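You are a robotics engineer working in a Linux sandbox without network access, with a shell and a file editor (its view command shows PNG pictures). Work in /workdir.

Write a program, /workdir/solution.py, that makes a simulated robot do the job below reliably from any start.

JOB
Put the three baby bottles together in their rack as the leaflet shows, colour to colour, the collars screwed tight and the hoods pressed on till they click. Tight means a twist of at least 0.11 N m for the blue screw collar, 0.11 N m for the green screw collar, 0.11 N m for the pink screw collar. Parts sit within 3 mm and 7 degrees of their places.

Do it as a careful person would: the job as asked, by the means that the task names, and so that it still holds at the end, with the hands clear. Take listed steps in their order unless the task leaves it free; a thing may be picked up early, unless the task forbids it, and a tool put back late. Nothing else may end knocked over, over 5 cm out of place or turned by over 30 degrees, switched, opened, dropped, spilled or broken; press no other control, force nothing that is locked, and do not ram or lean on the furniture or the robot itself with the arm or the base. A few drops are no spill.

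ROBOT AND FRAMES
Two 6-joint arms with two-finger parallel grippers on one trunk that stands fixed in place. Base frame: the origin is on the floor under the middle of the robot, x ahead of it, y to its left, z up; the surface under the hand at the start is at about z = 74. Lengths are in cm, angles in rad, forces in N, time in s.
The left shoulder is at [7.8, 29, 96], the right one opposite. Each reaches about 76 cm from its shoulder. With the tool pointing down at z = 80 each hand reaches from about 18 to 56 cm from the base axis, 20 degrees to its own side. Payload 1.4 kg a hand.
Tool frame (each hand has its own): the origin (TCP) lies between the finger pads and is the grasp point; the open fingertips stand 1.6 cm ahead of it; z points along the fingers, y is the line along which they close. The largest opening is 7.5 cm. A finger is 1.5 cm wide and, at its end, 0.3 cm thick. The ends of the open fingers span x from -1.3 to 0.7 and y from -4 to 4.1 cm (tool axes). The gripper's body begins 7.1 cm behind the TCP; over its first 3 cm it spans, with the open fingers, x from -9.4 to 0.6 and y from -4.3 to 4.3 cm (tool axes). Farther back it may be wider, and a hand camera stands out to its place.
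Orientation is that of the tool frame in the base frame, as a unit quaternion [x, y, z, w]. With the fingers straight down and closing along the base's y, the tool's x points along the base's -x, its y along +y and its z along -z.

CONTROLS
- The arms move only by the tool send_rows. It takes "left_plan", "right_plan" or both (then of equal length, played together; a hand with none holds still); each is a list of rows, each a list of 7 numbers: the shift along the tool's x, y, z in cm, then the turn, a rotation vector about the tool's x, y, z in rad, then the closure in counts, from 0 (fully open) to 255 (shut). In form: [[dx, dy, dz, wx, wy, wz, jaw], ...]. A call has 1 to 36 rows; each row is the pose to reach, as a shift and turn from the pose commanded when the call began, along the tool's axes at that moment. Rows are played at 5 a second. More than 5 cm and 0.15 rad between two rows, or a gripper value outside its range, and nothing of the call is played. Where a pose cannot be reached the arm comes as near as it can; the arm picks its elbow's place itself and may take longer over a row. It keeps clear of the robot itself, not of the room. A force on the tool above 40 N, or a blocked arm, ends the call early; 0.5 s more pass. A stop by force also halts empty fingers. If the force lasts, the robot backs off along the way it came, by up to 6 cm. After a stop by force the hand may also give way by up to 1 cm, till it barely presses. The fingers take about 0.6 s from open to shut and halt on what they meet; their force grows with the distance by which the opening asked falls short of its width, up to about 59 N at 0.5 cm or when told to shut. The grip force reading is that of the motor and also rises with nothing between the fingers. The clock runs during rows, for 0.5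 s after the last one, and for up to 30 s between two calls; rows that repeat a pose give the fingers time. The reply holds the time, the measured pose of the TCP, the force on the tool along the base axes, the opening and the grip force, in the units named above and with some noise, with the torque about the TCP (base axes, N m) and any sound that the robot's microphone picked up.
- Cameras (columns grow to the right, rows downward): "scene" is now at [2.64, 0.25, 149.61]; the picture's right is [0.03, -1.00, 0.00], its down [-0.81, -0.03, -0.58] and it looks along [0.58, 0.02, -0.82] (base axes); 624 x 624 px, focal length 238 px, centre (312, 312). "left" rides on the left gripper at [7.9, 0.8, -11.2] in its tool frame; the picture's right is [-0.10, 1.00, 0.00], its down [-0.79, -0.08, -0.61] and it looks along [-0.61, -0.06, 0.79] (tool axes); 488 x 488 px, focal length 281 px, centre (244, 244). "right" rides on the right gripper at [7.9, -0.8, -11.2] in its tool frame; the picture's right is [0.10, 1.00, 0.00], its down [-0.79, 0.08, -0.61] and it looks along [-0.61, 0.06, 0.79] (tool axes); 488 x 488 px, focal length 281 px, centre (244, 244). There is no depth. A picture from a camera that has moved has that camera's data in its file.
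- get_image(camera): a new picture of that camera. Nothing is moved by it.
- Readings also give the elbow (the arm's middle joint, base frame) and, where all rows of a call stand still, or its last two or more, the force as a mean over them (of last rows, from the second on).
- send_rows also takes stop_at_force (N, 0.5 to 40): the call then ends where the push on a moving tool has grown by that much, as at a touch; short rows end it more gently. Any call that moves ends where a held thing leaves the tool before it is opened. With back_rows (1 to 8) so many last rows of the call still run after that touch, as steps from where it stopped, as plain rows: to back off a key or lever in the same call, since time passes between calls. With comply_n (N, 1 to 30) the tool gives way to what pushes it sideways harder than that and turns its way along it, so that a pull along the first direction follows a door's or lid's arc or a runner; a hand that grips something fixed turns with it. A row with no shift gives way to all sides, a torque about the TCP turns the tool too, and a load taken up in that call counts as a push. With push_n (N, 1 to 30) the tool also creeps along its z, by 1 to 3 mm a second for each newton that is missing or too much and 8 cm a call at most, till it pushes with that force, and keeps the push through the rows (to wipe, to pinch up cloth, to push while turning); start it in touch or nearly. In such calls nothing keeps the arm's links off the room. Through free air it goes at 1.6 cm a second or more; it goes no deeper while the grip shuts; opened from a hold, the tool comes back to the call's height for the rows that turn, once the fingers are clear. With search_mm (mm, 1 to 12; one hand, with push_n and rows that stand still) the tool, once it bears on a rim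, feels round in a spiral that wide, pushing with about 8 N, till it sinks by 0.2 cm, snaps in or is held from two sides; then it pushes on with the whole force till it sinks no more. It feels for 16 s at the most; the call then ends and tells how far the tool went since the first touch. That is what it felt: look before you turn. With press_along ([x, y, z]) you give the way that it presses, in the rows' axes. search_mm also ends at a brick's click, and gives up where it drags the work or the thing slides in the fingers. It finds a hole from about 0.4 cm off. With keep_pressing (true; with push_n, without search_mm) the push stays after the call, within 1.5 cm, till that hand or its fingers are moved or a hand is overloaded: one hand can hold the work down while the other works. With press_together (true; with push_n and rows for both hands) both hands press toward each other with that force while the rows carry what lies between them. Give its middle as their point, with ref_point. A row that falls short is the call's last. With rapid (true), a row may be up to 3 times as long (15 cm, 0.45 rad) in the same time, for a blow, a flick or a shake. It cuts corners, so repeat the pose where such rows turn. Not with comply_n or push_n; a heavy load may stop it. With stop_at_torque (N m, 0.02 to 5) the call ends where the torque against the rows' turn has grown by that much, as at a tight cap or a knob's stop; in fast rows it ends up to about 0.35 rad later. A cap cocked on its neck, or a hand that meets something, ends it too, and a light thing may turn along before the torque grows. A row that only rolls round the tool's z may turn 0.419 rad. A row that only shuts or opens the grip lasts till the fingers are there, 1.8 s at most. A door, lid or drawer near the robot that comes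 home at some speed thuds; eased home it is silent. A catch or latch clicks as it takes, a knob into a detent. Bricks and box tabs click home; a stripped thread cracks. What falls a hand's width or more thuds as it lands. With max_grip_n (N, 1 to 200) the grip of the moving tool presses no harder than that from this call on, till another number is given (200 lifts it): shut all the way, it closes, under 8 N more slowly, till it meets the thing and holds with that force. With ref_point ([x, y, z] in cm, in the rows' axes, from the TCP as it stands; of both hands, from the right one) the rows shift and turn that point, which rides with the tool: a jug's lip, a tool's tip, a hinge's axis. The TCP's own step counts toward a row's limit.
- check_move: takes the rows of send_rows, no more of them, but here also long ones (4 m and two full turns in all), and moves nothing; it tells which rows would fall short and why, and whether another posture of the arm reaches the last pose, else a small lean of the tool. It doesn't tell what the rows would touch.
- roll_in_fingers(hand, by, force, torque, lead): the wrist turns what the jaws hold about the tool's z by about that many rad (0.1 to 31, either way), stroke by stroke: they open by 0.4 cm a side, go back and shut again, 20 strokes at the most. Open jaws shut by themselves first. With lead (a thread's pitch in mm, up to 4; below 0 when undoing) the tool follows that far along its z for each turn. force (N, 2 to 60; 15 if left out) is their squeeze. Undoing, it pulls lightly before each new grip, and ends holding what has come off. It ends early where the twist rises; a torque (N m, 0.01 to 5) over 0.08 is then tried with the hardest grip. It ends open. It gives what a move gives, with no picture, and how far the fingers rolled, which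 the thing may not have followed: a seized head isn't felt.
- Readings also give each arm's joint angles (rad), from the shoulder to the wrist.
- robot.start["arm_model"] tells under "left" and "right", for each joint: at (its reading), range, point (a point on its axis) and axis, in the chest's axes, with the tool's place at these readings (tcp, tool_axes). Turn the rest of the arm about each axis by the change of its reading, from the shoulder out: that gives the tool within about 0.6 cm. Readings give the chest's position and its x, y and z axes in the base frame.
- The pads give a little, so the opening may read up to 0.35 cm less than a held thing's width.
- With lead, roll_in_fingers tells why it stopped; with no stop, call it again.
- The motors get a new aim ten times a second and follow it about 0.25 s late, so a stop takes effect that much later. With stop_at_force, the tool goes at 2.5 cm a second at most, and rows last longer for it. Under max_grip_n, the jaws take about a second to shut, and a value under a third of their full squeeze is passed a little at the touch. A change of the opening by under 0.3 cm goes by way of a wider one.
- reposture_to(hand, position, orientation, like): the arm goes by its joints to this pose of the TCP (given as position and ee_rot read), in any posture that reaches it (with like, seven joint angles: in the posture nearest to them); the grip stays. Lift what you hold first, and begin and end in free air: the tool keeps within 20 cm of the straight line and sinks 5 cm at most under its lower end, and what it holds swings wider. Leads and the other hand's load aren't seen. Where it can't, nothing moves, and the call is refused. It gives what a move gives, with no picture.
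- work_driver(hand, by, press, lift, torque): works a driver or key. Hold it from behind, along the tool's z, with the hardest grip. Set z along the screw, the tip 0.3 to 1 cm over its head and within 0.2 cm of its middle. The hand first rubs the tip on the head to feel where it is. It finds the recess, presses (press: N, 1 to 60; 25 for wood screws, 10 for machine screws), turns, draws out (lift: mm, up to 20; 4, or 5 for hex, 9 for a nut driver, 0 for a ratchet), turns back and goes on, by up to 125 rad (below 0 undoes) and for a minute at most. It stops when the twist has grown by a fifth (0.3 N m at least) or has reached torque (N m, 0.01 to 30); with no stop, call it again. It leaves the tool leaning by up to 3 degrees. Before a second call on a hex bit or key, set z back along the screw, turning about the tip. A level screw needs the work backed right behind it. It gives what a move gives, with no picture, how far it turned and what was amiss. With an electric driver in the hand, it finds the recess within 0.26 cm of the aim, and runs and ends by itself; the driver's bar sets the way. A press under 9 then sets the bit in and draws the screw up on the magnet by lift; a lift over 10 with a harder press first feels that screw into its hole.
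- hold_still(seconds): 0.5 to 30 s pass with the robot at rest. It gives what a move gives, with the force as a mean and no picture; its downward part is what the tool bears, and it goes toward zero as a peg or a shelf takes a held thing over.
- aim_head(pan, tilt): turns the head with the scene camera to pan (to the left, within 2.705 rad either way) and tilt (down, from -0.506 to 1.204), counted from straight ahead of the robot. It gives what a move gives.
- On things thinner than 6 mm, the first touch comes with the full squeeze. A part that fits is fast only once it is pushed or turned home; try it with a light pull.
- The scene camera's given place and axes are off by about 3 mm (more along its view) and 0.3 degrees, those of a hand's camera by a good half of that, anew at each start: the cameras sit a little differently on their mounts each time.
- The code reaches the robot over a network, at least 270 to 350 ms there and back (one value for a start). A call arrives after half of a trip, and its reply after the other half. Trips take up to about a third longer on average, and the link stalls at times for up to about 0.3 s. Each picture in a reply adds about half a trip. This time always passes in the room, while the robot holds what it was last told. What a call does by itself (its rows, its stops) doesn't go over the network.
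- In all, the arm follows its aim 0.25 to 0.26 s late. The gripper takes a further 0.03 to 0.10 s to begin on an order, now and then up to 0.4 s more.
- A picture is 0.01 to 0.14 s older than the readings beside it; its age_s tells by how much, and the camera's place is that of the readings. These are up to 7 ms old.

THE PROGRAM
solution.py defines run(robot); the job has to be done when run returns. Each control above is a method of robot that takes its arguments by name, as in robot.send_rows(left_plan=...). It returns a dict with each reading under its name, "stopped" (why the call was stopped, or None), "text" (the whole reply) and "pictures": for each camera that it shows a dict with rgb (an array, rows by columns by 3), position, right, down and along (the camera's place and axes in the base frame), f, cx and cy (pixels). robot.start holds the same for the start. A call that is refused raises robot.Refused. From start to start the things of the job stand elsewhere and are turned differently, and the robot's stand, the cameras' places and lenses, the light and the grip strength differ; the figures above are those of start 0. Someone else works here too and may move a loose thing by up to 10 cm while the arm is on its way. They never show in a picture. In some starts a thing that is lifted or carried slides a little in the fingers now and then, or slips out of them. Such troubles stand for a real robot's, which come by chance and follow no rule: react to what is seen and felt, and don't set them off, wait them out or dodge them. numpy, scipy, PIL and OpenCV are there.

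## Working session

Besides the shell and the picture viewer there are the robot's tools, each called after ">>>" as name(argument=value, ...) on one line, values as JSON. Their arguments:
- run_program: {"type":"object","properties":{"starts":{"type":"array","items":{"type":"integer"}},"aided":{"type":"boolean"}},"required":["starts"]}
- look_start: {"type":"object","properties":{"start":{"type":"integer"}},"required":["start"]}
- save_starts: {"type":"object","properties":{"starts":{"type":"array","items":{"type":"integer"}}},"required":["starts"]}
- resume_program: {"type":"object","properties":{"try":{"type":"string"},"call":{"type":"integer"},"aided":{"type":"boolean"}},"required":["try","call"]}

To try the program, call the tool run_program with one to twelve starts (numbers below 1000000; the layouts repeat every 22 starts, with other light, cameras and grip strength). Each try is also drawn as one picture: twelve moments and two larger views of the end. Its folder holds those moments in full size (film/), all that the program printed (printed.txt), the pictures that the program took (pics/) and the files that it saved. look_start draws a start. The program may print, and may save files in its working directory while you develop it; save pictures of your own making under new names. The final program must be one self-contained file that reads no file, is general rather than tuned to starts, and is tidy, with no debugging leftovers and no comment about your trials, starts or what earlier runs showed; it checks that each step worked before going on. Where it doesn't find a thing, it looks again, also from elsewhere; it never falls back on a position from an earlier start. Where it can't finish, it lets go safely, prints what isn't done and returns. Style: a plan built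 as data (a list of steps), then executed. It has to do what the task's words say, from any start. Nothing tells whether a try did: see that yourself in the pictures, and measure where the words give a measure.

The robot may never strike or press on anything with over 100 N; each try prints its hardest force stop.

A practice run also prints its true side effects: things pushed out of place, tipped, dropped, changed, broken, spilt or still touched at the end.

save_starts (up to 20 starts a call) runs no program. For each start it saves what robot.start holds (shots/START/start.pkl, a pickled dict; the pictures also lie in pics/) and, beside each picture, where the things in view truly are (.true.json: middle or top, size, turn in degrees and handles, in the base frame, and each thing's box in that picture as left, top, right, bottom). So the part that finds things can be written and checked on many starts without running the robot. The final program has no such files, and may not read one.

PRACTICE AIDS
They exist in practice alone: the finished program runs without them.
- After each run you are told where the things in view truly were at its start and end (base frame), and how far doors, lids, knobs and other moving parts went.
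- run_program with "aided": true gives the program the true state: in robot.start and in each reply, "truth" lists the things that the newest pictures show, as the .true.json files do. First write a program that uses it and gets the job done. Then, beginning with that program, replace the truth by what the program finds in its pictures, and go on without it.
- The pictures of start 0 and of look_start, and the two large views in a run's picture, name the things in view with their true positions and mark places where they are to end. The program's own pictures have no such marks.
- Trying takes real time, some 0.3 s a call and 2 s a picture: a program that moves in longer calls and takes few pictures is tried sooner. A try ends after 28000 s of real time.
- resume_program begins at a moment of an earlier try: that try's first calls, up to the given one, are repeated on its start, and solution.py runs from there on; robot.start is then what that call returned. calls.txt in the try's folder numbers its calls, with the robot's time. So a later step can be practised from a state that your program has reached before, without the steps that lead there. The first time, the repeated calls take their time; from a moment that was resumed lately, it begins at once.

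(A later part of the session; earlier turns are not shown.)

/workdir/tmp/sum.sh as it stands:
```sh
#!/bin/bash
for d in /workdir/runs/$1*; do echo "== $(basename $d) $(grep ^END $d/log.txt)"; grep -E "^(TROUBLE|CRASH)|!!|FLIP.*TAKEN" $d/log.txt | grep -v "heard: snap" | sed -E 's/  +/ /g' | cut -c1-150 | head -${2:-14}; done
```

>>> run_program(starts=[243,244,247,248,252,256,258,260,261,264])

```text
start 243: the program ran to its end; ended at 1282 s after 712 calls; force stops 0; side effects: none; picture: runs/065_start243/film.png
truly, at the start (base frame, cm): blue baby bottle middle [35.0, 38.1, 78.9], turned -171.0 degrees; vent tube middle [64.2, 31.0, 75.3], turned 21.0 degrees; vent insert middle [62.9, 18.3, 75.7], turned -136.0 degrees; bottle teat middle [32.9, -11.6, 76.3], turned 18.0 degrees; vent tube middle [38.0, -4.5, 75.3], turned 52.0 degrees; vent insert middle [59.7, 0.2, 74.9], turned 106.0 degrees; bottle teat middle [73.2, -36.3, 76.3], turned 74.0 degrees; pink baby bottle middle [37.7, 6.6, 79.7], turned 5.0 degrees; vent tube middle [45.9, 31.3, 75.7], turned 135.0 degrees; vent insert middle [61.3, -14.9, 74.9], turned 49.0 degrees; bottle teat middle [33.9, -21.6, 76.3], turned 132.0 degrees; blue screw collar middle [52.7, -34.5, 76.1], turned 53.0 degrees; blue teat hood middle [41.2, -50.3, 77.2], turned -79.0 degrees; green screw collar middle [41.4, -19.5, 75.3], turned -5.0 degrees; green teat hood middle [61.5, -52.0, 77.2], turned 135.0 degrees; pink screw collar middle [52.5, -62.1, 75.3], turned 163.0 degrees
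truly, at the end (base frame, cm): blue baby bottle middle [51.4, -2.8, 79.7], turned -55.0 degrees; vent tube middle [51.4, -21.1, 81.3], turned 166.0 degrees; vent insert middle [51.4, -2.7, 85.8], turned 2.0 degrees; green baby bottle middle [51.4, -12.0, 79.7], turned -99.0 degrees; vent tube middle [51.4, -12.0, 81.3], turned -130.0 degrees; vent insert middle [51.5, -12.1, 85.8], turned -108.0 degrees; bottle teat middle [51.4, -21.2, 87.1], turned -159.0 degrees; pink baby bottle middle [51.4, -21.2, 79.7], turned 108.0 degrees; vent tube middle [51.4, -2.7, 81.3], turned -151.0 degrees; vent insert middle [51.5, -21.2, 85.8], turned 127.0 degrees; blue screw collar middle [51.4, -2.8, 84.8], turned -108.0 degrees; blue teat hood middle [51.4, -2.8, 87.8], turned -17.0 degrees; green screw collar middle [51.4, -12.0, 84.8], turned 122.0 degrees; green teat hood middle [51.4, -12.0, 87.8], turned 179.0 degrees; pink screw collar middle [51.4, -21.2, 84.8], turned -11.0 degrees; pink teat hood middle [51.4, -21.2, 87.8], turned -87.0 degrees

start 244: the program ran to its end; ended at 1413 s after 775 calls; force stops 0; side effects: none; picture: runs/065_start244/film.png
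truly, at the start (base frame, cm): blue baby bottle middle [33.4, 28.1, 79.7], turned -83.0 degrees; vent tube middle [40.3, 9.0, 75.3], turned -8.0 degrees; vent insert middle [38.2, -8.8, 74.9], turned 93.0 degrees; bottle teat middle [32.9, -1.2, 76.3], turned -36.0 degrees; green baby bottle middle [44.1, 22.9, 79.7], turned 26.0 degrees; vent tube middle [35.6, 37.3, 75.9], turned -81.0 degrees; vent insert middle [59.7, 48.9, 74.9], turned 148.0 degrees; bottle teat middle [36.8, -15.4, 76.3], turned 115.0 degrees; pink baby bottle middle [55.3, 36.5, 79.7], turned -159.0 degrees; vent tube middle [60.2, 27.5, 76.1], turned 23.0 degrees; vent insert middle [50.6, 20.3, 75.7], turned -75.0 degrees; bottle teat middle [74.4, -44.9, 76.3], turned -144.0 degrees; blue screw collar middle [49.5, -31.6, 76.1], turned 52.0 degrees; blue teat hood middle [47.7, -22.7, 77.2], turned -73.0 degrees; green screw collar middle [42.1, -30.2, 76.1], turned 2.0 degrees; pink screw collar middle [39.5, -43.8, 76.1], turned -165.0 degrees
truly, at the end (base frame, cm): blue baby bottle middle [51.6, 7.2, 79.7], turned -72.0 degrees; vent tube middle [51.6, 7.2, 81.3], turned 104.0 degrees; green baby bottle middle [51.5, -2.0, 79.7], turned -157.0 degrees; vent tube middle [51.5, -2.0, 81.3], turned -38.0 degrees; pink baby bottle middle [51.4, -11.2, 79.7], turned -72.0 degrees; vent tube middle [51.5, -11.2, 81.3], turned -158.0 degrees; blue screw collar middle [51.6, 7.2, 84.8], turned 120.0 degrees; blue teat hood middle [51.6, 7.2, 87.8], turned -52.0 degrees; green screw collar middle [51.5, -2.0, 84.8], turned -123.0 degrees; green teat hood middle [51.5, -2.0, 87.8], turned 135.0 degrees; pink screw collar middle [51.4, -11.2, 84.8], turned 48.0 degrees; pink teat hood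 middle [51.4, -11.2, 87.8], turned 158.0 degrees

start 247: the program ran to its end; ended at 1389 s after 797 calls; force stops 0; side effects: none; picture: runs/065_start247/film.png
truly, at the start (base frame, cm): blue baby bottle middle [78.3, 26.2, 78.9], turned 21.0 degrees; vent insert middle [43.2, -5.2, 74.9], turned -65.0 degrees; bottle teat middle [32.7, -51.8, 76.7], turned -96.0 degrees; green baby bottle middle [59.9, 45.5, 78.9], turned 74.0 degrees; vent tube middle [38.4, 9.7, 75.7], turned -52.0 degrees; vent insert middle [31.2, 16.6, 74.9], turned -35.0 degrees; bottle teat middle [45.0, -27.3, 77.1], turned 150.0 degrees; pink baby bottle middle [47.5, 49.3, 78.9], turned 110.0 degrees; vent tube middle [55.1, 11.5, 75.7], turned 127.0 degrees; vent insert middle [44.3, 14.3, 75.7], turned -45.0 degrees; bottle teat middle [31.5, -37.1, 76.8], turned 69.0 degrees; blue screw collar middle [46.5, -36.4, 76.1], turned 21.0 degrees; blue teat hood middle [53.0, -51.8, 76.8], turned -105.0 degrees; green screw collar middle [57.6, -39.3, 76.1], turned 176.0 degrees; green teat hood middle [74.4, -54.0, 76.4], turned -105.0 degrees; pink screw collar middle [40.5, -48.4, 76.1], turned 156.0 degrees
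truly, at the end (base frame, cm): blue baby bottle middle [51.7, 2.1, 79.7], turned -137.0 degrees; vent tube middle [51.4, -16.3, 81.3], turned -122.0 degrees; green baby bottle middle [51.5, -7.2, 79.7], turned -172.0 degrees; vent tube middle [51.7, 2.0, 81.3], turned -60.0 degrees; pink baby bottle middle [51.5, -16.3, 79.7], turned -158.0 degrees; vent tube middle [51.6, -7.1, 81.3], turned -117.0 degrees; blue screw collar middle [51.7, 2.1, 84.8], turned -86.0 degrees; blue teat hood middle [51.7, 2.1, 87.8], turned 0.0 degrees; green screw collar middle [51.5, -7.2, 84.8], turned 34.0 degrees; green teat hood middle [51.5, -7.2, 87.8], turned -45.0 degrees; pink screw collar middle [51.5, -16.3, 84.8], turned -18.0 degrees; pink teat hood middle [51.5, -16.3, 87.8], turned -55.0 degrees

start 248: the program ran to its end; ended at 1369 s after 734 calls; force stops 0; side effects: none; picture: runs/065_start248/film.png
truly, at the start (base frame, cm): blue baby bottle middle [28.9, -0.3, 78.9], turned 140.0 degrees; vent tube middle [21.6, 25.0, 75.7], turned 132.0 degrees; vent insert middle [21.2, 35.5, 74.9], turned 146.0 degrees; bottle teat middle [42.8, -33.1, 77.1], turned 59.0 degrees; green baby bottle middle [49.8, 24.7, 79.7], turned 145.0 degrees; vent tube middle [26.1, 42.1, 75.7], turned -172.0 degrees; vent insert middle [34.8, 24.3, 75.7], turned -77.0 degrees; bottle teat middle [42.9, -40.6, 77.1], turned 152.0 degrees; pink baby bottle middle [32.1, 35.4, 79.7], turned 86.0 degrees; vent tube middle [35.4, 9.7, 75.3], turned -13.0 degrees; vent insert middle [36.7, 41.5, 74.9], turned 180.0 degrees; bottle teat middle [50.9, -8.1, 76.3], turned 89.0 degrees; blue screw collar middle [68.7, -42.3, 75.3], turned -5.0 degrees; blue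 teat hood middle [57.5, -32.4, 76.4], turned -46.0 degrees; green screw collar middle [30.9, -31.8, 76.1], turned 23.0 degrees; green teat hood middle [52.1, -48.0, 76.4], turned -87.0 degrees
truly, at the end (base frame, cm): blue baby bottle middle [41.1, 7.1, 79.7], turned -9.0 degrees; green baby bottle middle [41.1, -2.1, 79.7], turned -107.0 degrees; bottle teat middle [41.1, -2.1, 87.1], turned -14.0 degrees; pink baby bottle middle [41.1, -11.5, 79.7], turned 148.0 degrees; bottle teat middle [41.1, 7.1, 87.1], turned -133.0 degrees; blue screw collar middle [41.1, 7.1, 84.8], turned -158.0 degrees; blue teat hood middle [41.1, 7.1, 87.8], turned 1.0 degrees; green screw collar middle [41.1, -2.1, 84.8], turned -168.0 degrees; green teat hood middle [41.1, -2.1, 87.8], turned -30.0 degrees; pink screw collar middle [41.1, -11.5, 84.8], turned 176.0 degrees; pink teat hood middle [41.1, -11.5, 87.8], turned 39.0 degrees; teat board middle [38.4, -32.7, 74.4], turned -90.0 degrees; bottle board middle [38.4, 28.3, 76.4], turned -90.0 degrees

start 252: the program ran to its end; ended at 2246 s after 1103 calls; force stops 0; side effects: none; picture: runs/065_start252/film.png
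truly, at the start (base frame, cm): blue baby bottle middle [56.3, 46.7, 78.9], turned -44.0 degrees; vent tube middle [55.5, 28.5, 75.7], turned -68.0 degrees; vent insert middle [43.1, 23.4, 75.7], turned 99.0 degrees; bottle teat middle [25.4, -12.9, 76.3], turned 53.0 degrees; green baby bottle middle [49.8, 19.9, 79.7], turned 12.0 degrees; vent tube middle [26.2, 21.3, 76.0], turned -65.0 degrees; bottle teat middle [28.0, -33.0, 77.1], turned -121.0 degrees; pink baby bottle middle [28.6, 31.5, 79.7], turned -105.0 degrees; vent tube middle [28.0, 10.4, 75.3], turned 171.0 degrees; vent insert middle [29.3, 3.2, 74.9], turned 11.0 degrees; bottle teat middle [60.8, -31.7, 76.3], turned -71.0 degrees; blue screw collar middle [55.6, -50.2, 75.3], turned -72.0 degrees; blue teat hood middle [49.0, -34.4, 77.2], turned -3.0 degrees; green screw collar middle [30.7, -5.0, 75.3], turned 155.0 degrees; green teat hood middle [48.0, -25.1, 77.2], turned -7.0 degrees; pink screw collar middle [42.7, -48.8, 75.3], turned -86.0 degrees
truly, at the end (base frame, cm): blue baby bottle middle [41.1, 7.0, 79.7], turned 47.0 degrees; bottle teat middle [41.0, 7.0, 87.1], turned -138.0 degrees; green baby bottle middle [41.1, -2.1, 79.7], turned -40.0 degrees; bottle teat middle [41.2, -11.3, 87.1], turned -93.0 degrees; pink baby bottle middle [41.2, -11.3, 79.7], turned 169.0 degrees; bottle teat middle [41.0, -2.2, 87.1], turned -39.0 degrees; blue screw collar middle [41.1, 7.0, 84.8], turned 136.0 degrees; blue teat hood middle [41.1, 7.0, 87.8], turned 49.0 degrees; green screw collar middle [41.2, -11.3, 84.8], turned 30.0 degrees; green teat hood middle [48.0, -25.1, 77.2], turned -7.0 degrees; pink screw collar middle [41.1, -2.2, 84.8], turned -18.0 degrees; pink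 teat hood middle [27.9, -21.3, 77.2], turned 112.0 degrees; bottle board middle [38.4, 28.3, 76.4], turned -90.0 degrees; teat board middle [38.4, -32.7, 74.4], turned -90.0 degrees
seat collar (green): the green collar did not stay in its seat
seat collar (green): no collar was found for the green bottle
seat collar (pink): the pink collar did not stay in its seat
seat collar (pink): no collar was found for the pink bottle
seat collar (green): no collar was found for the green bottle
seat collar (green): no collar was found for the green bottle
seat collar (pink): no collar was found for the pink bottle
seat collar (pink): no collar was found for the pink bottle
seat collar (green): no collar was found for the green bottle
seat collar (green): no collar was found for the green bottle
seat collar (pink): no collar was found for the pink bottle
seat collar (pink): no collar was found for the pink bottle
not done: seat collar (green)
not done: seat collar (pink)
not done: screw collar (green)
not done: screw collar (pink)
not done: seat hood (green)
not done: seat hood (pink)
not done: press hood (green)
not done: press hood (pink)

start 256: the program ran to its end; ended at 1282 s after 705 calls; force stops 0; side effects: none; picture: runs/065_start256/film.png
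truly, at the start (base frame, cm): blue baby bottle middle [36.8, 34.4, 79.7], turned -129.0 degrees; vent tube middle [60.5, 17.6, 75.7], turned -108.0 degrees; vent insert middle [53.9, -4.8, 74.9], turned 144.0 degrees; bottle teat middle [40.7, -56.8, 76.3], turned -25.0 degrees; green baby bottle middle [61.5, 48.5, 78.9], turned -89.0 degrees; vent tube middle [57.6, 4.2, 75.8], turned -72.0 degrees; vent insert middle [37.1, 13.7, 75.7], turned -13.0 degrees; bottle teat middle [29.2, -6.6, 76.3], turned 26.0 degrees; pink baby bottle middle [33.9, 3.5, 78.9], turned 64.0 degrees; vent insert middle [53.5, 46.1, 74.9], turned 89.0 degrees; bottle teat middle [36.5, -15.2, 76.3], turned -112.0 degrees; blue screw collar middle [28.8, -51.7, 75.7], turned 63.0 degrees; blue teat hood middle [72.5, -39.3, 76.4], turned 7.0 degrees; green screw collar middle [46.3, -45.3, 76.1], turned -125.0 degrees; green teat hood middle [56.4, -47.5, 77.2], turned 110.0 degrees; pink screw collar middle [30.5, -34.2, 76.1], turned 59.0 degrees
truly, at the end (base frame, cm): blue baby bottle middle [46.2, 1.9, 79.7], turned -35.0 degrees; vent tube middle [46.2, 1.9, 81.3], turned -100.0 degrees; green baby bottle middle [46.1, -7.1, 79.7], turned -1.0 degrees; vent tube middle [46.0, -16.4, 81.3], turned -2.0 degrees; bottle teat middle [46.1, 1.9, 87.1], turned -165.0 degrees; pink baby bottle middle [46.1, -16.3, 79.7], turned 174.0 degrees; vent tube middle [46.0, -7.1, 81.3], turned -154.0 degrees; bottle teat middle [46.0, -7.1, 87.1], turned 7.0 degrees; blue screw collar middle [46.2, 1.9, 84.8], turned -11.0 degrees; blue teat hood middle [46.2, 1.9, 87.8], turned 67.0 degrees; green screw collar middle [46.1, -7.1, 84.8], turned 71.0 degrees; green teat hood middle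 [46.1, -7.1, 87.8], turned 155.0 degrees; pink screw collar middle [46.1, -16.3, 84.8], turned -167.0 degrees; pink teat hood middle [46.1, -16.3, 87.8], turned -34.0 degrees; teat board middle [43.4, -37.7, 74.4], turned -90.0 degrees; bottle board middle [43.4, 23.3, 76.4], turned -90.0 degrees

start 258: the program ran to its end; ended at 1307 s after 704 calls; force stops 0; side effects: none; picture: runs/065_start258/film.png
truly, at the start (base frame, cm): blue baby bottle middle [34.1, 36.5, 79.7], turned 8.0 degrees; vent tube middle [47.8, 47.4, 75.3], turned -92.0 degrees; vent insert middle [61.9, 53.6, 74.9], turned -2.0 degrees; bottle teat middle [65.7, -25.4, 76.3], turned -156.0 degrees; green baby bottle middle [56.6, 41.8, 79.7], turned 80.0 degrees; vent tube middle [30.1, 43.9, 75.6], turned 166.0 degrees; vent insert middle [24.3, 25.6, 74.9], turned 26.0 degrees; bottle teat middle [35.7, -37.1, 77.1], turned 82.0 degrees; pink baby bottle middle [36.2, 10.6, 78.9], turned 87.0 degrees; vent tube middle [52.2, 24.0, 76.1], turned -33.0 degrees; vent insert middle [29.8, 8.1, 74.9], turned 3.0 degrees; blue screw collar middle [52.9, -16.6, 76.1], turned -161.0 degrees; blue teat hood middle [28.5, -42.1, 76.8], turned 15.0 degrees; green screw collar middle [32.5, -6.9, 75.3], turned -101.0 degrees; green teat hood middle [27.7, -33.8, 77.0], turned -162.0 degrees; pink screw collar middle [36.9, -25.4, 76.1], turned -116.0 degrees
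truly, at the end (base frame, cm): blue baby bottle middle [46.2, 12.1, 79.7], turned 137.0 degrees; vent tube middle [46.3, 2.9, 81.3], turned -96.0 degrees; green baby bottle middle [46.3, 2.9, 79.7], turned 169.0 degrees; pink baby bottle middle [46.2, -6.2, 79.7], turned -152.0 degrees; vent tube middle [46.2, -6.2, 81.3], turned -95.0 degrees; blue screw collar middle [46.2, 12.1, 84.8], turned 0.0 degrees; blue teat hood middle [46.2, 12.1, 87.8], turned 125.0 degrees; green screw collar middle [46.3, 2.9, 84.8], turned 55.0 degrees; green teat hood middle [46.3, 2.9, 87.8], turned -41.0 degrees; pink screw collar middle [46.2, -6.2, 84.8], turned 40.0 degrees; pink teat hood middle [46.2, -6.2, 87.8], turned 31.0 degrees; bottle board middle [44.0, 32.9, 76.4], turned -91.0 degrees

start 260: the program ran to its end; ended at 1391 s after 762 calls; force stops 0; side effects: none; picture: runs/065_start260/film.png
truly, at the start (base frame, cm): blue baby bottle middle [46.1, 29.8, 79.7], turned -45.0 degrees; vent tube middle [35.2, 37.2, 76.1], turned 170.0 degrees; vent insert middle [37.9, -6.6, 74.9], turned -165.0 degrees; bottle teat middle [50.0, -50.1, 76.3], turned -82.0 degrees; green baby bottle middle [58.7, 28.8, 79.7], turned -1.0 degrees; vent tube middle [37.1, 21.5, 75.7], turned 20.0 degrees; vent insert middle [38.1, 3.0, 74.9], turned 180.0 degrees; bottle teat middle [55.8, -17.7, 77.1], turned -67.0 degrees; pink baby bottle middle [53.7, 57.4, 78.9], turned 4.0 degrees; vent tube middle [52.9, 20.2, 76.1], turned -173.0 degrees; vent insert middle [32.9, 5.1, 74.9], turned 16.0 degrees; bottle teat middle [35.5, -42.1, 76.7], turned -81.0 degrees; blue screw collar middle [48.4, -25.8, 76.1], turned 16.0 degrees; blue teat hood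 middle [50.2, -37.8, 77.2], turned -147.0 degrees; green screw collar middle [32.2, -27.7, 75.9], turned 156.0 degrees; green teat hood middle [80.7, -20.8, 76.4], turned 12.0 degrees
truly, at the end (base frame, cm): blue baby bottle middle [51.6, 12.0, 79.7], turned 71.0 degrees; green baby bottle middle [51.5, 2.9, 79.7], turned 59.0 degrees; pink baby bottle middle [51.5, -6.4, 79.7], turned 88.0 degrees; vent tube middle [51.5, -6.3, 81.3], turned -129.0 degrees; blue screw collar middle [51.6, 12.0, 84.8], turned -142.0 degrees; blue teat hood middle [51.6, 12.0, 87.8], turned -97.0 degrees; green screw collar middle [51.5, 2.9, 84.8], turned -149.0 degrees; green teat hood middle [51.5, 2.9, 87.8], turned 45.0 degrees; pink screw collar middle [51.5, -6.4, 84.8], turned -95.0 degrees; pink teat hood middle [51.5, -6.4, 87.8], turned 118.0 degrees

start 261: the program ran to its end; ended at 1488 s after 812 calls; force stops 0; side effects: none; picture: runs/065_start261/film.png
truly, at the start (base frame, cm): blue baby bottle middle [40.2, 12.3, 78.9], turned 144.0 degrees; vent tube middle [39.3, 6.4, 75.3], turned 15.0 degrees; vent insert middle [61.4, 12.7, 74.9], turned -46.0 degrees; bottle teat middle [59.7, -4.6, 76.3], turned -10.0 degrees; green baby bottle middle [54.4, 43.6, 79.7], turned 24.0 degrees; vent tube middle [33.5, 42.1, 75.7], turned -37.0 degrees; vent insert middle [42.8, 19.8, 74.9], turned 76.0 degrees; bottle teat middle [37.4, -9.4, 76.3], turned -110.0 degrees; pink baby bottle middle [52.1, 52.4, 78.9], turned -30.0 degrees; vent tube middle [48.3, 20.4, 76.1], turned 168.0 degrees; vent insert middle [69.0, 58.6, 74.9], turned -170.0 degrees; bottle teat middle [61.1, 3.4, 76.3], turned -32.0 degrees; blue screw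 collar middle [56.1, -37.8, 76.1], turned -115.0 degrees; blue teat hood middle [79.1, -38.6, 76.4], turned 152.0 degrees; green screw collar middle [34.6, -19.6, 76.1], turned -42.0 degrees; green teat hood middle [48.4, -18.1, 77.2], turned -30.0 degrees
truly, at the end (base frame, cm): blue baby bottle middle [51.7, 12.0, 79.7], turned 163.0 degrees; vent tube middle [51.6, 2.9, 81.3], turned -86.0 degrees; green baby bottle middle [51.5, 2.9, 79.7], turned -147.0 degrees; vent tube middle [51.7, 12.0, 81.3], turned 39.0 degrees; pink baby bottle middle [51.4, -6.4, 79.7], turned 70.0 degrees; vent tube middle [51.5, -6.3, 81.3], turned -122.0 degrees; blue screw collar middle [51.7, 12.0, 84.8], turned -54.0 degrees; blue teat hood middle [51.7, 12.0, 87.8], turned -168.0 degrees; green screw collar middle [51.5, 2.9, 84.8], turned -148.0 degrees; green teat hood middle [51.5, 2.9, 87.8], turned -6.0 degrees; pink screw collar middle [51.4, -6.4, 84.8], turned 59.0 degrees; pink teat hood middle [51.4, -6.4, 87.8], turned -12.0 degrees

start 264: the program ran to its end; ended at 1360 s after 754 calls; force stops 0; side effects: none; picture: runs/065_start264/film.png
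truly, at the start (base frame, cm): blue baby bottle middle [49.2, 46.8, 78.9], turned -101.0 degrees; vent tube middle [47.9, 34.0, 76.1], turned 148.0 degrees; vent insert middle [42.9, 20.3, 75.7], turned 146.0 degrees; bottle teat middle [45.8, -20.5, 77.1], turned -33.0 degrees; green baby bottle middle [76.5, 29.5, 78.9], turned -33.0 degrees; vent tube middle [36.0, 36.6, 76.0], turned 159.0 degrees; vent insert middle [35.5, 19.9, 75.7], turned 39.0 degrees; bottle teat middle [36.2, -40.1, 77.1], turned 78.0 degrees; pink baby bottle middle [37.7, -3.5, 78.9], turned -147.0 degrees; vent tube middle [33.4, 42.5, 75.3], turned 111.0 degrees; vent insert middle [53.8, 26.1, 75.7], turned 56.0 degrees; bottle teat middle [62.0, -7.3, 76.3], turned 125.0 degrees; blue screw collar middle [45.6, -51.4, 75.3], turned 6.0 degrees; blue teat hood middle [45.3, -41.1, 77.2], turned -123.0 degrees; green screw collar middle [46.6, -31.8, 76.1], turned 138.0 degrees; green teat hood middle [62.2, -35.2, 77.2], turned -79.0 degrees
truly, at the end (base frame, cm): blue baby bottle middle [51.5, 7.1, 79.7], turned 3.0 degrees; green baby bottle middle [51.4, -2.1, 79.7], turned 178.0 degrees; vent tube middle [51.5, -2.1, 81.3], turned -101.0 degrees; pink baby bottle middle [51.5, -11.4, 79.7], turned -6.0 degrees; vent tube middle [51.4, -11.5, 81.3], turned -172.0 degrees; blue screw collar middle [51.5, 7.1, 84.8], turned -157.0 degrees; blue teat hood middle [51.5, 7.1, 87.8], turned -68.0 degrees; green screw collar middle [51.4, -2.1, 84.8], turned 32.0 degrees; green teat hood middle [51.4, -2.1, 87.8], turned -40.0 degrees; pink screw collar middle [51.5, -11.4, 84.8], turned -150.0 degrees; pink teat hood middle [51.5, -11.4, 87.8], turned -40.0 degrees; bottle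 board middle [46.8, 27.3, 76.4], turned -89.0 degrees
```

```bash
cd /workdir; bash tmp/sum.sh 065 8
```

```text
== 065_start243 END t=1281.6 cpu=89 MB 288
== 065_start244 END t=1412.5 cpu=106 MB 344
== 065_start247 END t=1388.4 cpu=89 MB 274
== 065_start248 END t=1368.5 cpu=110 MB 273
== 065_start252 END t=2246.3 cpu=493 MB 380
TROUBLE seat collar green the green collar did not stay in its seat
TROUBLE seat collar green no collar was found for the green bottle
TROUBLE seat collar pink the pink collar did not stay in its seat
TROUBLE seat collar pink no collar was found for the pink bottle
TROUBLE seat collar green no collar was found for the green bottle
TROUBLE seat collar green no collar was found for the green bottle
TROUBLE seat collar pink no collar was found for the pink bottle
TROUBLE seat collar pink no collar was found for the pink bottle
== 065_start256 END t=1282.3 cpu=108 MB 272
== 065_start258 END t=1306.8 cpu=70 MB 260
== 065_start260 END t=1390.5 cpu=75 MB 338
== 065_start261 END t=1488.1 cpu=91 MB 272
== 065_start264 END t=1359.6 cpu=76 MB 263
```

```bash
cd /workdir; grep -nE "^(FOUND|PICK .*collar|SET_IN .*collar|TROUBLE|INSPECTED)|seek .*collar|sits .*collar" runs/065_start252/log.txt | cut -c1-520 | head -40; cat src/30_view.py
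```

```text
52:FOUND blue collar[ 55 -51]t0 green collar[ 42 -49]t0 blue hood[ 48 -35]t0 green hood[ 47 -25]t0 pink hood[ 27 -21]t4 insert[43 23]t0 insert[62 31]t0 blue bottle[56 47]t0 green bottle[49 20]t0 pink bottle[28 32]t0 teat[ 60 -32]t0 teat[ 25 -13]t0 teat[ 27 -33]t0 tube[55 29]t72 tube[26 21]t79 pink collar[30 -5]t0 insert[29  3]t0 tube[27 10]t78 MISSING {}
469:PICK blue collar [ 55.1  -50.54  75.28] t0 right lean 24 w5.06 d0 final True fall 0.00 rest [40.73  7.14 84.05] t0
480:SET_IN blue collar [ 55.01 -50.39  79.04] t1 right lean 24 w5.03 d0 final True fall 0.00 rest [40.73  7.14 84.05] t0
494:   sits False blue collar [-0.08 -0.1   1.66] t1.3 0.35
498:   sits True blue collar [-0.05 -0.04  0.08] t0.3 0.35
502:   sits True blue collar [0.01 0.   0.05] t0.1
504:PICK green collar [ 42.14 -49.14  75.29] t0 right lean 12 w5.06 d0 final True fall 0.00 rest [40.53 -2.16 84.07] t0
515:SET_IN green collar [ 42.17 -49.08  79.11] t0 right lean 11 w5.10 d0 final True fall 0.00 rest [40.53 -2.16 84.07] t0
532:   sits False green collar [-0.27 -0.19  0.67] t1.3 0.35
536:   sits True green collar [-0.08 -0.16 -0.5 ] t0.7 0.35
548:TROUBLE seat collar green the green collar did not stay in its seat
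616:FOUND blue hood[ 48 -35]t0 green hood[ 47 -25]t0 pink hood[ 27 -21]t0 pink collar[30 -5]t0 MISSING {('collar', 'green'): 1}
617:TROUBLE seat collar green no collar was found for the green bottle
622:PICK pink collar [30.06 -5.09 75.29] t0 right lean 0 w5.06 d0 final True fall 0.00 rest [ 40.62 -11.53  84.05] t0
631:SET_IN pink collar [30.08 -5.17 79.21] t0 right lean -0 w5.05 d0 final True fall 0.00 rest [ 40.62 -11.53  84.05] t0
644:   sits False pink collar [-0.16 -0.12  0.85] t2.7 0.35
648:   sits True pink collar [-0.36  0.1  -0.46] t0.8 0.35
660:TROUBLE seat collar pink the pink collar did not stay in its seat
729:FOUND blue hood[ 48 -35]t0 green hood[ 47 -25]t0 pink hood[ 27 -21]t0 MISSING {('collar', 'green'): 1, ('collar', 'pink'): 1}
730:TROUBLE seat collar pink no collar was found for the pink bottle
783:FOUND blue hood[ 48 -35]t0 green hood[ 47 -25]t0 pink hood[ 27 -21]t0 MISSING {('collar', 'green'): 1, ('collar', 'pink'): 1}
784:TROUBLE seat collar green no collar was found for the green bottle
837:FOUND blue hood[ 48 -35]t0 green hood[ 47 -25]t0 pink hood[ 27 -21]t0 MISSING {('collar', 'green'): 1, ('collar', 'pink'): 1}
838:TROUBLE seat collar green no collar was found for the green bottle
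891:FOUND blue hood[ 48 -35]t0 green hood[ 47 -25]t0 pink hood[ 27 -21]t0 MISSING {('collar', 'green'): 1, ('collar', 'pink'): 1}
892:TROUBLE seat collar pink no collar was found for the pink bottle
945:FOUND blue hood[ 48 -35]t0 green hood[ 47 -25]t0 pink hood[ 27 -21]t0 MISSING {('collar', 'green'): 1, ('collar', 'pink'): 1}
946:TROUBLE seat collar pink no collar was found for the pink bottle
1000:FOUND blue hood[ 48 -35]t0 green hood[ 47 -25]t0 pink hood[ 27 -21]t0 MISSING {('collar', 'green'): 1, ('collar', 'pink'): 1}
1001:TROUBLE seat collar green no collar was found for the green bottle
1054:FOUND blue hood[ 48 -35]t0 green hood[ 47 -25]t0 pink hood[ 27 -21]t1 MISSING {('collar', 'green'): 1, ('collar', 'pink'): 1}
1055:TROUBLE seat collar green no collar was found for the green bottle
1108:FOUND blue hood[ 48 -35]t0 green hood[ 47 -25]t0 pink hood[ 27 -21]t1 MISSING {('collar', 'green'): 1, ('collar', 'pink'): 1}
1109:TROUBLE seat collar pink no collar was found for the pink bottle
1163:FOUND blue hood[ 48 -35]t0 green hood[ 47 -25]t0 pink hood[ 27 -21]t1 MISSING {('collar', 'green'): 1, ('collar', 'pink'): 1}
1164:TROUBLE seat collar pink no collar was found for the pink bottle
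# ---------------------------------------------------------------------------
# Pictures, and one Gaussian estimate of all poses that they correct.
# ---------------------------------------------------------------------------

BLURS = (5, 2.5, 1.3, 0.7)
QUANTUM = np.float32(2e-4)

# A map of the table: where a cell (column, row, 1) lies, and how many rows and columns there are.
MAP, MAP_SIZE = np.array([[0, 4, 16], [4, 0, -80], [0, 0, TABLE], [0, 0, 1]]), (20, 41)


def likeness(distance, tint):
    return 1 / (1 + (distance / (0.06 + 0.3 * norm(tint))) ** 2)


def unlikeness(colours, tints):
    """How far colours (a tint and its glare) lie from tints; glare bleaches the pale teats."""
    pale = norm(tints - TINTS["teat"]) < 0.01
    return norm(colours[..., :2] - tints.astype("f4")) * (1 - 0.75 * pale * colours[..., 2])


def camera_pose(picture):
    u, _, vt = np.linalg.svd(np.array([picture["right"], picture["down"], picture["along"]]).T)
    pose = shift(picture["position"])
    pose[:3, :3] = u @ vt
    return pose


class Estimate:
    """The joint covariance of everything that can be nudged."""

    def __init__(self):
        self.blocks, self.cov = {}, np.zeros((0, 0))

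    def reset(self, item, cov):
        """Forget what was known of item."""
        if item not in self.blocks:
            self.blocks[item] = slice(len(self.cov), len(self.cov) + len(cov))
            self.cov = np.pad(self.cov, (0, len(cov)))
        self.loosen(item, cov, keep=0.0)

    def loosen(self, item, cov, keep=1.0):
        block = self.blocks[item]
        self.cov[block] *= np.reshape(keep, (-1, 1))
        self.cov[:, block] *= keep
        self.cov[block, block] += (np.diag(np.square(cov)) if np.ndim(cov) == 1 else cov) + 1e-10 * np.eye(len(cov))

    def of(self, item):
        return self.cov[self.blocks[item], self.blocks[item]]

    def nudge(self, d):
        for item, block in self.blocks.items():
            item.nudge(d[block])


class Mount:
    """How a camera sits off its given place, in its own axes, and the tint that it gives to grey."""

    def __init__(self):
        self.offset, self.grey = np.eye(4), None

    def nudge(self, d):
        self.offset = displaced(self.offset, d)


class View:
    """One picture. With an arm it is that hand's, and follows the estimate of the hand's pose."""

    def __init__(self, picture, shade, mount, arm=None):
        self.mount, self.arm, self.held = mount, arm, arm and arm.held
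        self.given = arm.camera if arm else camera_pose(picture)
        if arm:
            self.q, self.width = arm.q.copy(), arm.width
        self.f, self.centre, self.size = picture["f"], np.array([picture["cx"], picture["cy"]]) - 0.5, len(picture["rgb"])
        r, g, b = np.moveaxis(np.log(cv2.GaussianBlur(picture["rgb"].astype("f4"), (0, 0), 0.6) + 12), -1, 0)
        self.tones = np.dstack([(r + g + b) / 3, 1.5 * (r - g), 1.2 * ((r + g) / 2 - b)])
        self.glare, self.blurs = np.clip((np.exp(b) - 207) / 30, 0, 1), {}
        self.locate()
        self.cover = np.zeros((self.size, self.size), "u1")
        if arm:
            self.mask_gripper()
        self.balance(shade)

    def balance(self, shade):
        """Take the tint of the light, from its map, and the camera's colour cast, as seen on the table, out of the tones."""
        lens = np.array([[self.f, 0, self.centre[0], 0], [0, self.f, self.centre[1], 0], [0, 0, 1, 0]])
        self.tones[..., 1:] -= cv2.warpPerspective(shade, lens @ inv(self.pose) @ MAP, (self.size, self.size), borderMode=cv2.BORDER_REPLICATE)
        if self.mount.grey is None:
            points = grid(np.arange(25, 75, 0.7), np.arange(-55, 55, 0.7), [TABLE])
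            tints, grey = self.sample(self.tones, self.project(points[self.shows(points)]))[:, 1:], np.array([0.06, 0.13])
            for reach in (0.3, 0.15, 0.08, 0.05):
                grey = np.median(tints[norm(tints - grey) < max(reach, np.percentile(norm(tints - grey), 5))], 0)
            self.mount.grey = grey
        self.tones[..., 1:] -= self.mount.grey

    def locate(self):
        self.tool = self.arm.tool(self.q) if self.arm else np.eye(4)
        self.pose = self.tool @ self.given @ self.mount.offset
        self.eye = pos(self.pose)

    def mask_gripper(self):
        """Mark the fingers with 1 and the gripper's body with 2."""
        body = grid([-9.7, 0.7], [-4.6, 4.6], [-5.4, -9.5])
        for value, hull in [(1, half) for half in np.split(finger_points(FINGER_HULL, self.width), 2)] + [(2, body)]:
            hull = cv2.convexHull(np.round(self.project(apply(self.tool, hull))).astype("i4"))
            cv2.fillConvexPoly(self.cover, hull, value)
            cv2.polylines(self.cover, [hull], True, value, 9)
        self.cover[int(0.82 * self.size):, int(0.15 * self.size):int(0.85 * self.size)] = 2

    def project(self, points, pose=None):
        local = apply(inv(self.pose if pose is None else pose), points)
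        return self.centre + self.f * local[..., :2] / np.maximum(local[..., 2:], 0.5)

    def scale(self, points):
        """Pixels to the centimetre at these points."""
        return self.f / norm(points - self.eye)

    def blur_for(self, point, length):
        return BLURS[abs(np.log(np.array(BLURS) / (length * self.scale(point)))).argmin()]

    def sample(self, image, pixels):
        flat = pixels.reshape(-1, pixels.shape[-2], 2).astype("f4") / round(self.size / len(image))
        return cv2.remap(image, flat, None, cv2.INTER_LINEAR, borderMode=cv2.BORDER_REPLICATE).reshape(pixels.shape[:-1] + image.shape[2:])

    def shows(self, points):
        """Whether points fall in the picture and clear of the gripper."""
        pixels = self.project(points)
        inside = ((pixels > 3) & (pixels < self.size - 4)).all(-1) & ((points - self.eye) @ self.pose[:3, 2] > 2)
        column, row = np.moveaxis(np.clip(pixels + 0.5, 0, self.size - 1).astype(int), -1, 0)
        cover = self.cover[row, column]
        if self.arm:
            between = abs((points - pos(self.tool)) @ self.tool[:3, 1]) < self.width / 2 + 0.3 * (self.held is not None)
            cover = np.where((cover == 1) & between, 0, cover)
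        return inside & (cover == 0)

    def normals(self, points, tangents):
        pixels = self.project(points)
        return pixels, unit(self.project(points + 0.01 * tangents) - pixels)[..., ::-1] * [1, -1]

    def find_edges(self, pixels, normals, tints, reach):
        """Distance along each normal to the likeliest edge in the picture, and that edge's strength."""
        steps = np.arange(-reach - 2.5, reach + 2.6, 0.5)
        line, side = pixels[:, None] + normals[:, None] * steps[:, None], normals[:, None, ::-1] * [-1, 1]
        tones = sum(self.sample(self.tones, line + k * side) for k in (-1, 0, 1)) / 3
        unlike = norm(tones[..., 1:] - tints[:, None])
        sense = np.tanh((unlike[:, 8:] - unlike[:, :-8]) / 0.06) * tints.any(1)[:, None]
        slope = norm(tones[:, 2:] - tones[:, :-2]) + 1e-6
        left, inner, right = slope[:, 2:-4], slope[:, 3:-3], slope[:, 4:-2]
        score = ((inner >= left) & (inner > right)) * np.sqrt(np.minimum(inner, 0.2)) * np.exp(-0.5 * (steps[4:-4] / (0.8 * reach)) ** 2) * (1 + 0.5 * sense)
        best, each = score.argmax(1) + 3, np.arange(len(score))
        # Tones are logarithms, which pulls an edge toward its dark side; its place is taken from plain brightness.
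        before, top, after = ((np.log(slope) + tones[:, 1:-1, 0])[each, best + k] for k in (-2, 0, 2))
        offset = np.clip(0.5 * (after - before) / np.maximum(2 * top - before - after, 0.15), -0.8, 0.8)
        return steps[best + 1] + offset, slope[each, best] * (score.max(1) > 0)

    def blurred(self, blur):
        """The direction of the edges round each pixel, as a doubled angle, and the colour there; both in steps of QUANTUM."""
        if blur not in self.blurs:
            dx, dy = (cv2.Sobel(self.tones, -1, k, 1 - k) / 8 for k in (1, 0))
            xx, xy, yy = (np.einsum("...i,...i", a, b) for a, b in ((dx, dx), (dx, dy), (dy, dy)))
            field = np.dstack([xx - yy, 2 * xy]) / (xx + yy + 0.03 ** 2)[..., None]
            stride, colours = 2 if blur > 2 else 1, np.dstack([self.tones[..., 1:], self.glare])
            self.blurs[blur] = [np.round(cv2.GaussianBlur(image, (0, 0), width)[::stride, ::stride] / QUANTUM).astype("i2")
                                for image, width in ((field, blur), (colours, 0.5 * blur))]
        return self.blurs[blur]

    def agreement(self, pixels, normals, tints, blur):
        """How well edges lie on the picture's edges, with their own tint on the inner side."""
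        field, colours = self.blurred(blur)
        found = QUANTUM * self.sample(field, pixels)
        nx, ny = normals[..., 0], normals[..., 1]
        aligned = (nx * nx - ny * ny) * found[..., 0] + 2 * nx * ny * found[..., 1]
        outside, inside = (unlikeness(QUANTUM * self.sample(colours, pixels + way * (0.5 + blur) * normals), tints) for way in (1, -1))
        tinted = np.maximum(np.tanh((outside - inside) / 0.06), -1.0 * (norm(tints) > 0.2)) * likeness(inside, tints)
        return np.where(tints.any(-1), 0.6 * (aligned + tinted), aligned) * ((pixels > 0) & (pixels < self.size)).all(-1)

    def hidden(self, points, things):
        hidden, sight = np.zeros(len(points), bool), unit(points - self.eye)
        for thing in things:
            pose = thing.pose()
            for piece in thing.pieces:
                if isinstance(piece.shape, Lathe):
                    out = axes(pose) @ (pos(piece.offset) + piece.shape.middle) + pos(pose) - self.eye
                    near = (sight @ out) ** 2 > out @ out - piece.shape.reach ** 2
                    if near.any():
                        back = inv(pose @ piece.offset)
                        hidden[near] |= piece.shape.hides(apply(back, points[near]), apply(back, self.eye[None])[0])
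        return hidden

    def outline(self, thing, others=(), spacing=4.0):
        """Points and tangents, in the thing's own frame, and tints of the edges that this picture should show."""
        pose, found = thing.pose(), [np.zeros((0, 8))]
        for piece in thing.pieces:
            shape, eye = piece.shape, apply(inv(pose @ piece.offset), self.eye[None])[0]
            far = norm(eye - shape.middle)
            if far < shape.reach or angle_between((shape.middle - eye) @ axes(pose).T, self.pose[:3, 2]) < 0.9 + shape.reach / far:
                points, tangents, sorts = shape.edges(eye, spacing * far / self.f)
                found.append(np.hstack([points + pos(piece.offset), tangents, piece.tints[sorts]]))
        found = np.vstack(found)
        found = found[self.shows(apply(pose, found[:, :3]))]
        found = found[~self.hidden(apply(pose, found[:, :3]), [other for other in others if other is not thing or len(thing.pieces) > 1])]
        cells = np.round(self.project(apply(pose, found[:, :3])) / (0.6 * spacing)) @ [1, 1000]
        found = found[np.sort(np.unique(cells, return_index=True)[1])]
        return found[:, :3], found[:, 3:6], found[:, 6:]
```

```bash
cd /workdir; cat src/45_find.py; ls runs/065_start252/pics | head -20
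```

```text
# ---------------------------------------------------------------------------
# Finding the furniture and the loose parts in pictures.
# ---------------------------------------------------------------------------

RING_PITCH, POST_PITCH = 9.3, 9.5

# The ways in which a part can rest: the tilt of its axis (degrees) and how unlikely that is.
STANCES = {
    "bottle": [(0, 0), (90, 0.02), (180, 0.05)],
    "tube": [(78.5, 0), (180, 0.05)],
    "insert": [(0, 0), (180, 0.01), (74, 0.035), (90, 0.055)],
    "teat": [(0, 0), (106, 0.04)],
    "collar": [(0, 0), (180, 0.04), (90, 0.04)],
    "hood": [(0, 0), (180, 0.07), (90, 0.06)],
}


def find_flat(view, thing, span, turn_span=0.1):
    """Slide and turn a piece of furniture, within these spans, to where the picture shows it best."""
    for blur, step, turn in ((2.5, 1.0, 0.07), (1.3, 0.4, 0.025), (0.7, 0.15, 0.008)):
        points, tangents, tints = view.outline(thing, spacing=3)
        normals = view.normals(apply(thing.local, points), tangents @ axes(thing.local).T)[1]
        steps, turns = (size * np.arange(-round(limit / size), round(limit / size) + 1) for size, limit in ((step, span), (turn, turn_span)))
        poses = displaced(thing.local, grid(steps, steps, [0], [0], [0], turns))
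        scores = np.concatenate([view.agreement(view.project(apply(part, points)), normals, tints, blur).mean(1)
                                 for part in np.array_split(poses, 1 + len(poses) // 400)])
        thing.local, span, turn_span = poses[scores.argmax()], 2 * step, turn
    return scores.max()


def floor_under(points, furniture):
    """The height of the table, or of the board or plate on it, under each point."""
    floor = np.full(points.shape[:-1], TABLE)
    for thing in furniture:
        inside = (abs(apply(inv(thing.local), points)[..., :2]) < thing.shape.half[:2]).all(-1)
        floor[inside] = TABLE + thing.shape.height
    return floor


def rested(shape, poses, furniture):
    """The poses, raised or lowered till the shape just touches the floor."""
    points = apply(poses, np.vstack([shape.rims, shape.skin]))
    return shift(0, 0, (floor_under(points, furniture) - points[..., 2]).max(-1)) @ poses


def on_the_level(shape, poses, furniture):
    feet = apply(poses, shape.rims[::3])
    return np.ptp(floor_under(feet + 0.4 * unit(feet - feet.mean(-2, keepdims=True)), furniture), axis=-1) == 0


def settled(kind, poses, furniture):
    """The poses as the floor would have them: clear of any step, a part takes one of its stances."""
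    shape, stances, axis = SHAPES[kind], rad([tilt for tilt, _ in STANCES[kind]]), poses[..., :3, 2]
    centre, tilt = shift(0, 0, shape.ball[0]), angle_between(axis, UP)
    turn = (stances[abs(tilt[..., None] - stances).argmin(-1)] - tilt) * on_the_level(shape, poses, furniture)
    moves = np.concatenate([0 * axis, unit(np.cross(UP, axis)) * turn[..., None]], -1)
    return rested(shape, displaced(poses @ centre, moves) @ inv(centre), furniture)


def stance_poses(kind):
    """Every resting attitude of a part, with its ball at the origin, and how unlikely each is."""
    rows = np.array([(heading, rad(tilt), odds) for tilt, odds in STANCES[kind]
                     for heading in np.linspace(0, 2 * np.pi, 24 if 0 < tilt < 180 else 1, endpoint=False)])
    return rot(2, rows[:, 0]) @ rot(1, rows[:, 1]) @ shift(0, 0, -SHAPES[kind].ball[0]), rows[:, 2]


class Finder:
    """Looks for loose parts in a few pictures; known things hide what lies behind them."""

    def __init__(self, views, furniture, known, spots):
        self.views, self.furniture, self.known = views, furniture, list(known)
        self.spots = spots + UP * (floor_under(spots, furniture) - spots[:, 2])[:, None]
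        self.random = np.random.default_rng(0)

    def blobs(self, thing, height):
        """How much a ball of the thing's tint seems to float at this height over each spot."""
        centres, tints = self.spots + height * UP, thing.pieces[0].tints
        tint = tints[BAND if thing.shape.band else BODY]
        turns = np.linspace(0, 2 * np.pi, 12, endpoint=False)
        normals = np.stack([np.cos(turns), np.sin(turns)], 1)
        total, weights = np.zeros(len(centres)), np.full(len(centres), 2.0)
        for view in self.views:
            shown = np.flatnonzero(view.shows(centres))
            if len(shown):
                scale, pixels = view.scale(centres[shown]), view.project(centres[shown])[:, None]
                rim = thing.shape.ball[1] * scale[:, None, None] * normals
                like = likeness(unlikeness(QUANTUM * view.blurred(2.5)[1], tint), tint).astype("f4")
                filled = sum(share * view.sample(like, pixels + part * rim) for part, share in ((0.45, 0.35), (0.8, 0.35), (1.4, -0.7)))
                rimmed = view.agreement(pixels + rim, normals, tints[BODY], view.blur_for(centres[shown].mean(0), 0.2 * thing.shape.ball[1]))
                total[shown] += np.minimum(scale, 8) * (filled * (1 if thing.shape.band else 0.5) + rimmed).mean(1)
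                weights[shown] += np.minimum(scale, 8)
        return total / weights

    def witnesses(self, point):
        """The pictures that show a point best."""
        around = point + grid([-2, 2], [-2, 2], [0])
        worth = [(view.shows(around) & ~view.hidden(around, self.known)).mean() ** 2 * min(view.scale(point), 10) for view in self.views]
        return [self.views[k] for k in np.argsort(worth)[::-1][:3] if worth[k] >= 0.2 * max(worth)]

    def scores(self, thing, poses, views, length, slide=0):
        """The mean agreement of the thing's edges at each of some poses close to its own; from close by, a small part is looked at more sharply."""
        total, count = np.zeros(len(poses)), 12.0
        for view in views:
            points, tangents, tints = view.outline(thing, self.known, 3.0 if length < 0.3 else 4.5)
            if len(points):
                normals = view.normals(apply(thing.local, points), tangents @ axes(thing.local).T)[1]
                slides = grid(*[np.arange(-slide, slide + 1)] * 2) * 0.08 * view.scale(thing.middle())
                pixels = view.project(apply(poses, points)) + slides[:, None, None]
                weights = np.where(tints.any(1), 1, 0.5)
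                blur = view.blur_for(thing.middle(), length * min(1, 5.5 * thing.shape.ball[1] ** 2 / view.scale(thing.middle())))
                total += (view.agreement(pixels, normals, tints, blur) @ weights).max(0)
                count += weights.sum()
        return total / count

    def polish(self, thing, views):
        """Shift and tilt a thing on the floor till it fits best; it prefers to lie low."""
        centre = shift(0, 0, thing.shape.ball[0])
        for size, length in ((1, 0.35), (0.6, 0.35), (0.5, 0.18), (0.25, 0.18)):
            moves = self.random.normal(size=(90, 6)) * size * [0.4, 0.4, 0, 0.12, 0.12, 0.1] * np.minimum(np.arange(90), 1)[:, None]
            moves[::2, 3:5] = 0
            poses = settled(thing.kind, displaced(thing.local @ centre, moves) @ inv(centre), self.furniture)
            thing.local = poses[(self.scores(thing, poses, views, length) - 0.12 * pos(poses @ centre)[:, 2]).argmax()]
        return self.score(thing, views)

    def score(self, thing, views):
        return self.scores(thing, thing.local[None], views, 0.15, slide=3)[0]

    def taken(self, points, radius):
        """Whether a ball of this radius at each point would sit in a known thing."""
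        taken = np.zeros(points.shape[:-1], bool)
        for thing in self.known:
            for piece in thing.pieces:
                if isinstance(piece.shape, Lathe):
                    height, size = piece.shape.ball or (2.0, piece.shape.radius)
                    local = apply(inv(thing.pose() @ piece.offset), points.reshape(-1, 3)).reshape(points.shape)
                    taken |= (norm(local - height * UP) < 0.7 * (size + radius)) | piece.shape.holds(local)
        return taken

    def pierced(self, thing):
        """Whether a ring or a post would stick deep in the thing."""
        points = np.vstack([apply(inv(thing.local) @ other.local @ piece.offset, piece.shape.rims)
                            for other in self.furniture for piece in other.pieces[1:]])
        return (thing.shape.girth(points) - norm(points[:, :2]) > 0.9).any()

    def best_at(self, kind, colour, centres):
        """The best fit of a part whose ball is about over the centre given for each of its stances, with its score."""
        views, trials = self.witnesses(centres.mean(0) + 2 * UP), []
        for attitude, odds, centre in zip(*stance_poses(kind), centres):
            thing = Thing(kind, rested(SHAPES[kind], shift(centre) @ attitude, self.furniture), colour)
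            poses = shift(grid(*[np.arange(-2, 3) * 0.2 * thing.shape.ball[1]] * 2, [0])) @ thing.local
            scores = self.scores(thing, poses, views, 0.35)
            thing.local = poses[scores.argmax()]
            trials.append((scores.max() - odds, odds, thing))
        trials = sorted(trials, key=lambda trial: -trial[0])[:4]
        return max(((self.polish(thing, views) - odds, thing) for score, odds, thing in trials if score >= trials[0][0] - 0.08),
                   key=lambda trial: trial[0])

    def band_fits(self, thing):
        """Whether the thing's band, if it has one, shows the thing's own colour."""
        if not thing.shape.band:
            return True
        points, tint = apply(thing.local, Lathe.circles([(thing.shape.radius + 0.02, np.mean(thing.shape.band))], 0.4)), np.zeros(2)
        for view in self.witnesses(thing.middle()):
            tint += (view.shows(points) & ~view.hidden(points, self.known + [thing])) @ view.sample(view.tones, view.project(points))[:, 1:]
        return thing.colour == max(COLOURS, key=lambda colour: unit(np.array(TINTS[colour])) @ tint)

    def find(self, kind, colour, count=1, least=0.36):
        """Up to count parts of one sort."""
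        probe, trials = Thing(kind, np.eye(4), colour), []
        heights = np.round(-apply(stance_poses(kind)[0], probe.shape.rims)[..., 2].min(1) * 2) / 2
        maps = {height: self.blobs(probe, height) * ~self.taken(self.spots + height * UP, probe.shape.ball[1]) for height in set(heights)}
        best = np.max(list(maps.values()), 0)
        for _ in range(20 + 6 * count):
            if best.max() < 0.05 or sum(score > 0.55 for score, _ in trials) >= count:
                break
            near = np.flatnonzero(norm((self.spots - self.spots[best.argmax()])[:, :2]) < 2.5)
            best[near] = 0
            score, thing = self.best_at(kind, colour, self.spots[[near[maps[height][near].argmax()] for height in heights]])
            if 0.3 < score < 0.5:
                second = self.best_at(kind, colour, np.tile(thing.point(thing.shape.ball[0]) * [1, 1, 0] + TABLE * UP, (len(heights), 1)))
                score, thing = max((score, thing), second, key=lambda trial: trial[0])
            ball = thing.point(thing.shape.ball[0])
            rivals = [trial for trial in trials if norm(trial[1].point(thing.shape.ball[0]) - ball) < 1.5 * thing.shape.ball[1]
                      or norm(trial[1].middle() - thing.middle()) < 2]
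            free = norm((self.spots - ball)[:, :2]).min() < 1 and not self.taken(ball, thing.shape.ball[1]) and not self.pierced(thing)
            if score > max([least] + [rival for rival, _ in rivals]) and free and self.band_fits(thing):
                trials = [trial for trial in trials if trial not in rivals] + [(score, thing)]
        trials.sort(key=lambda trial: -trial[0])
        self.known += [thing for _, thing in trials[:count]]
        return [thing for _, thing in trials[:count]]
000_left.json
000_left.png
000_right.json
000_right.png
000_scene.json
000_scene.png
007_scene.json
007_scene.png
008_scene.json
008_scene.png
010_left.json
010_left.png
013_left.json
013_left.png
015_left.json
015_left.png
018_left.json
018_left.png
020_left.json
020_left.png
```

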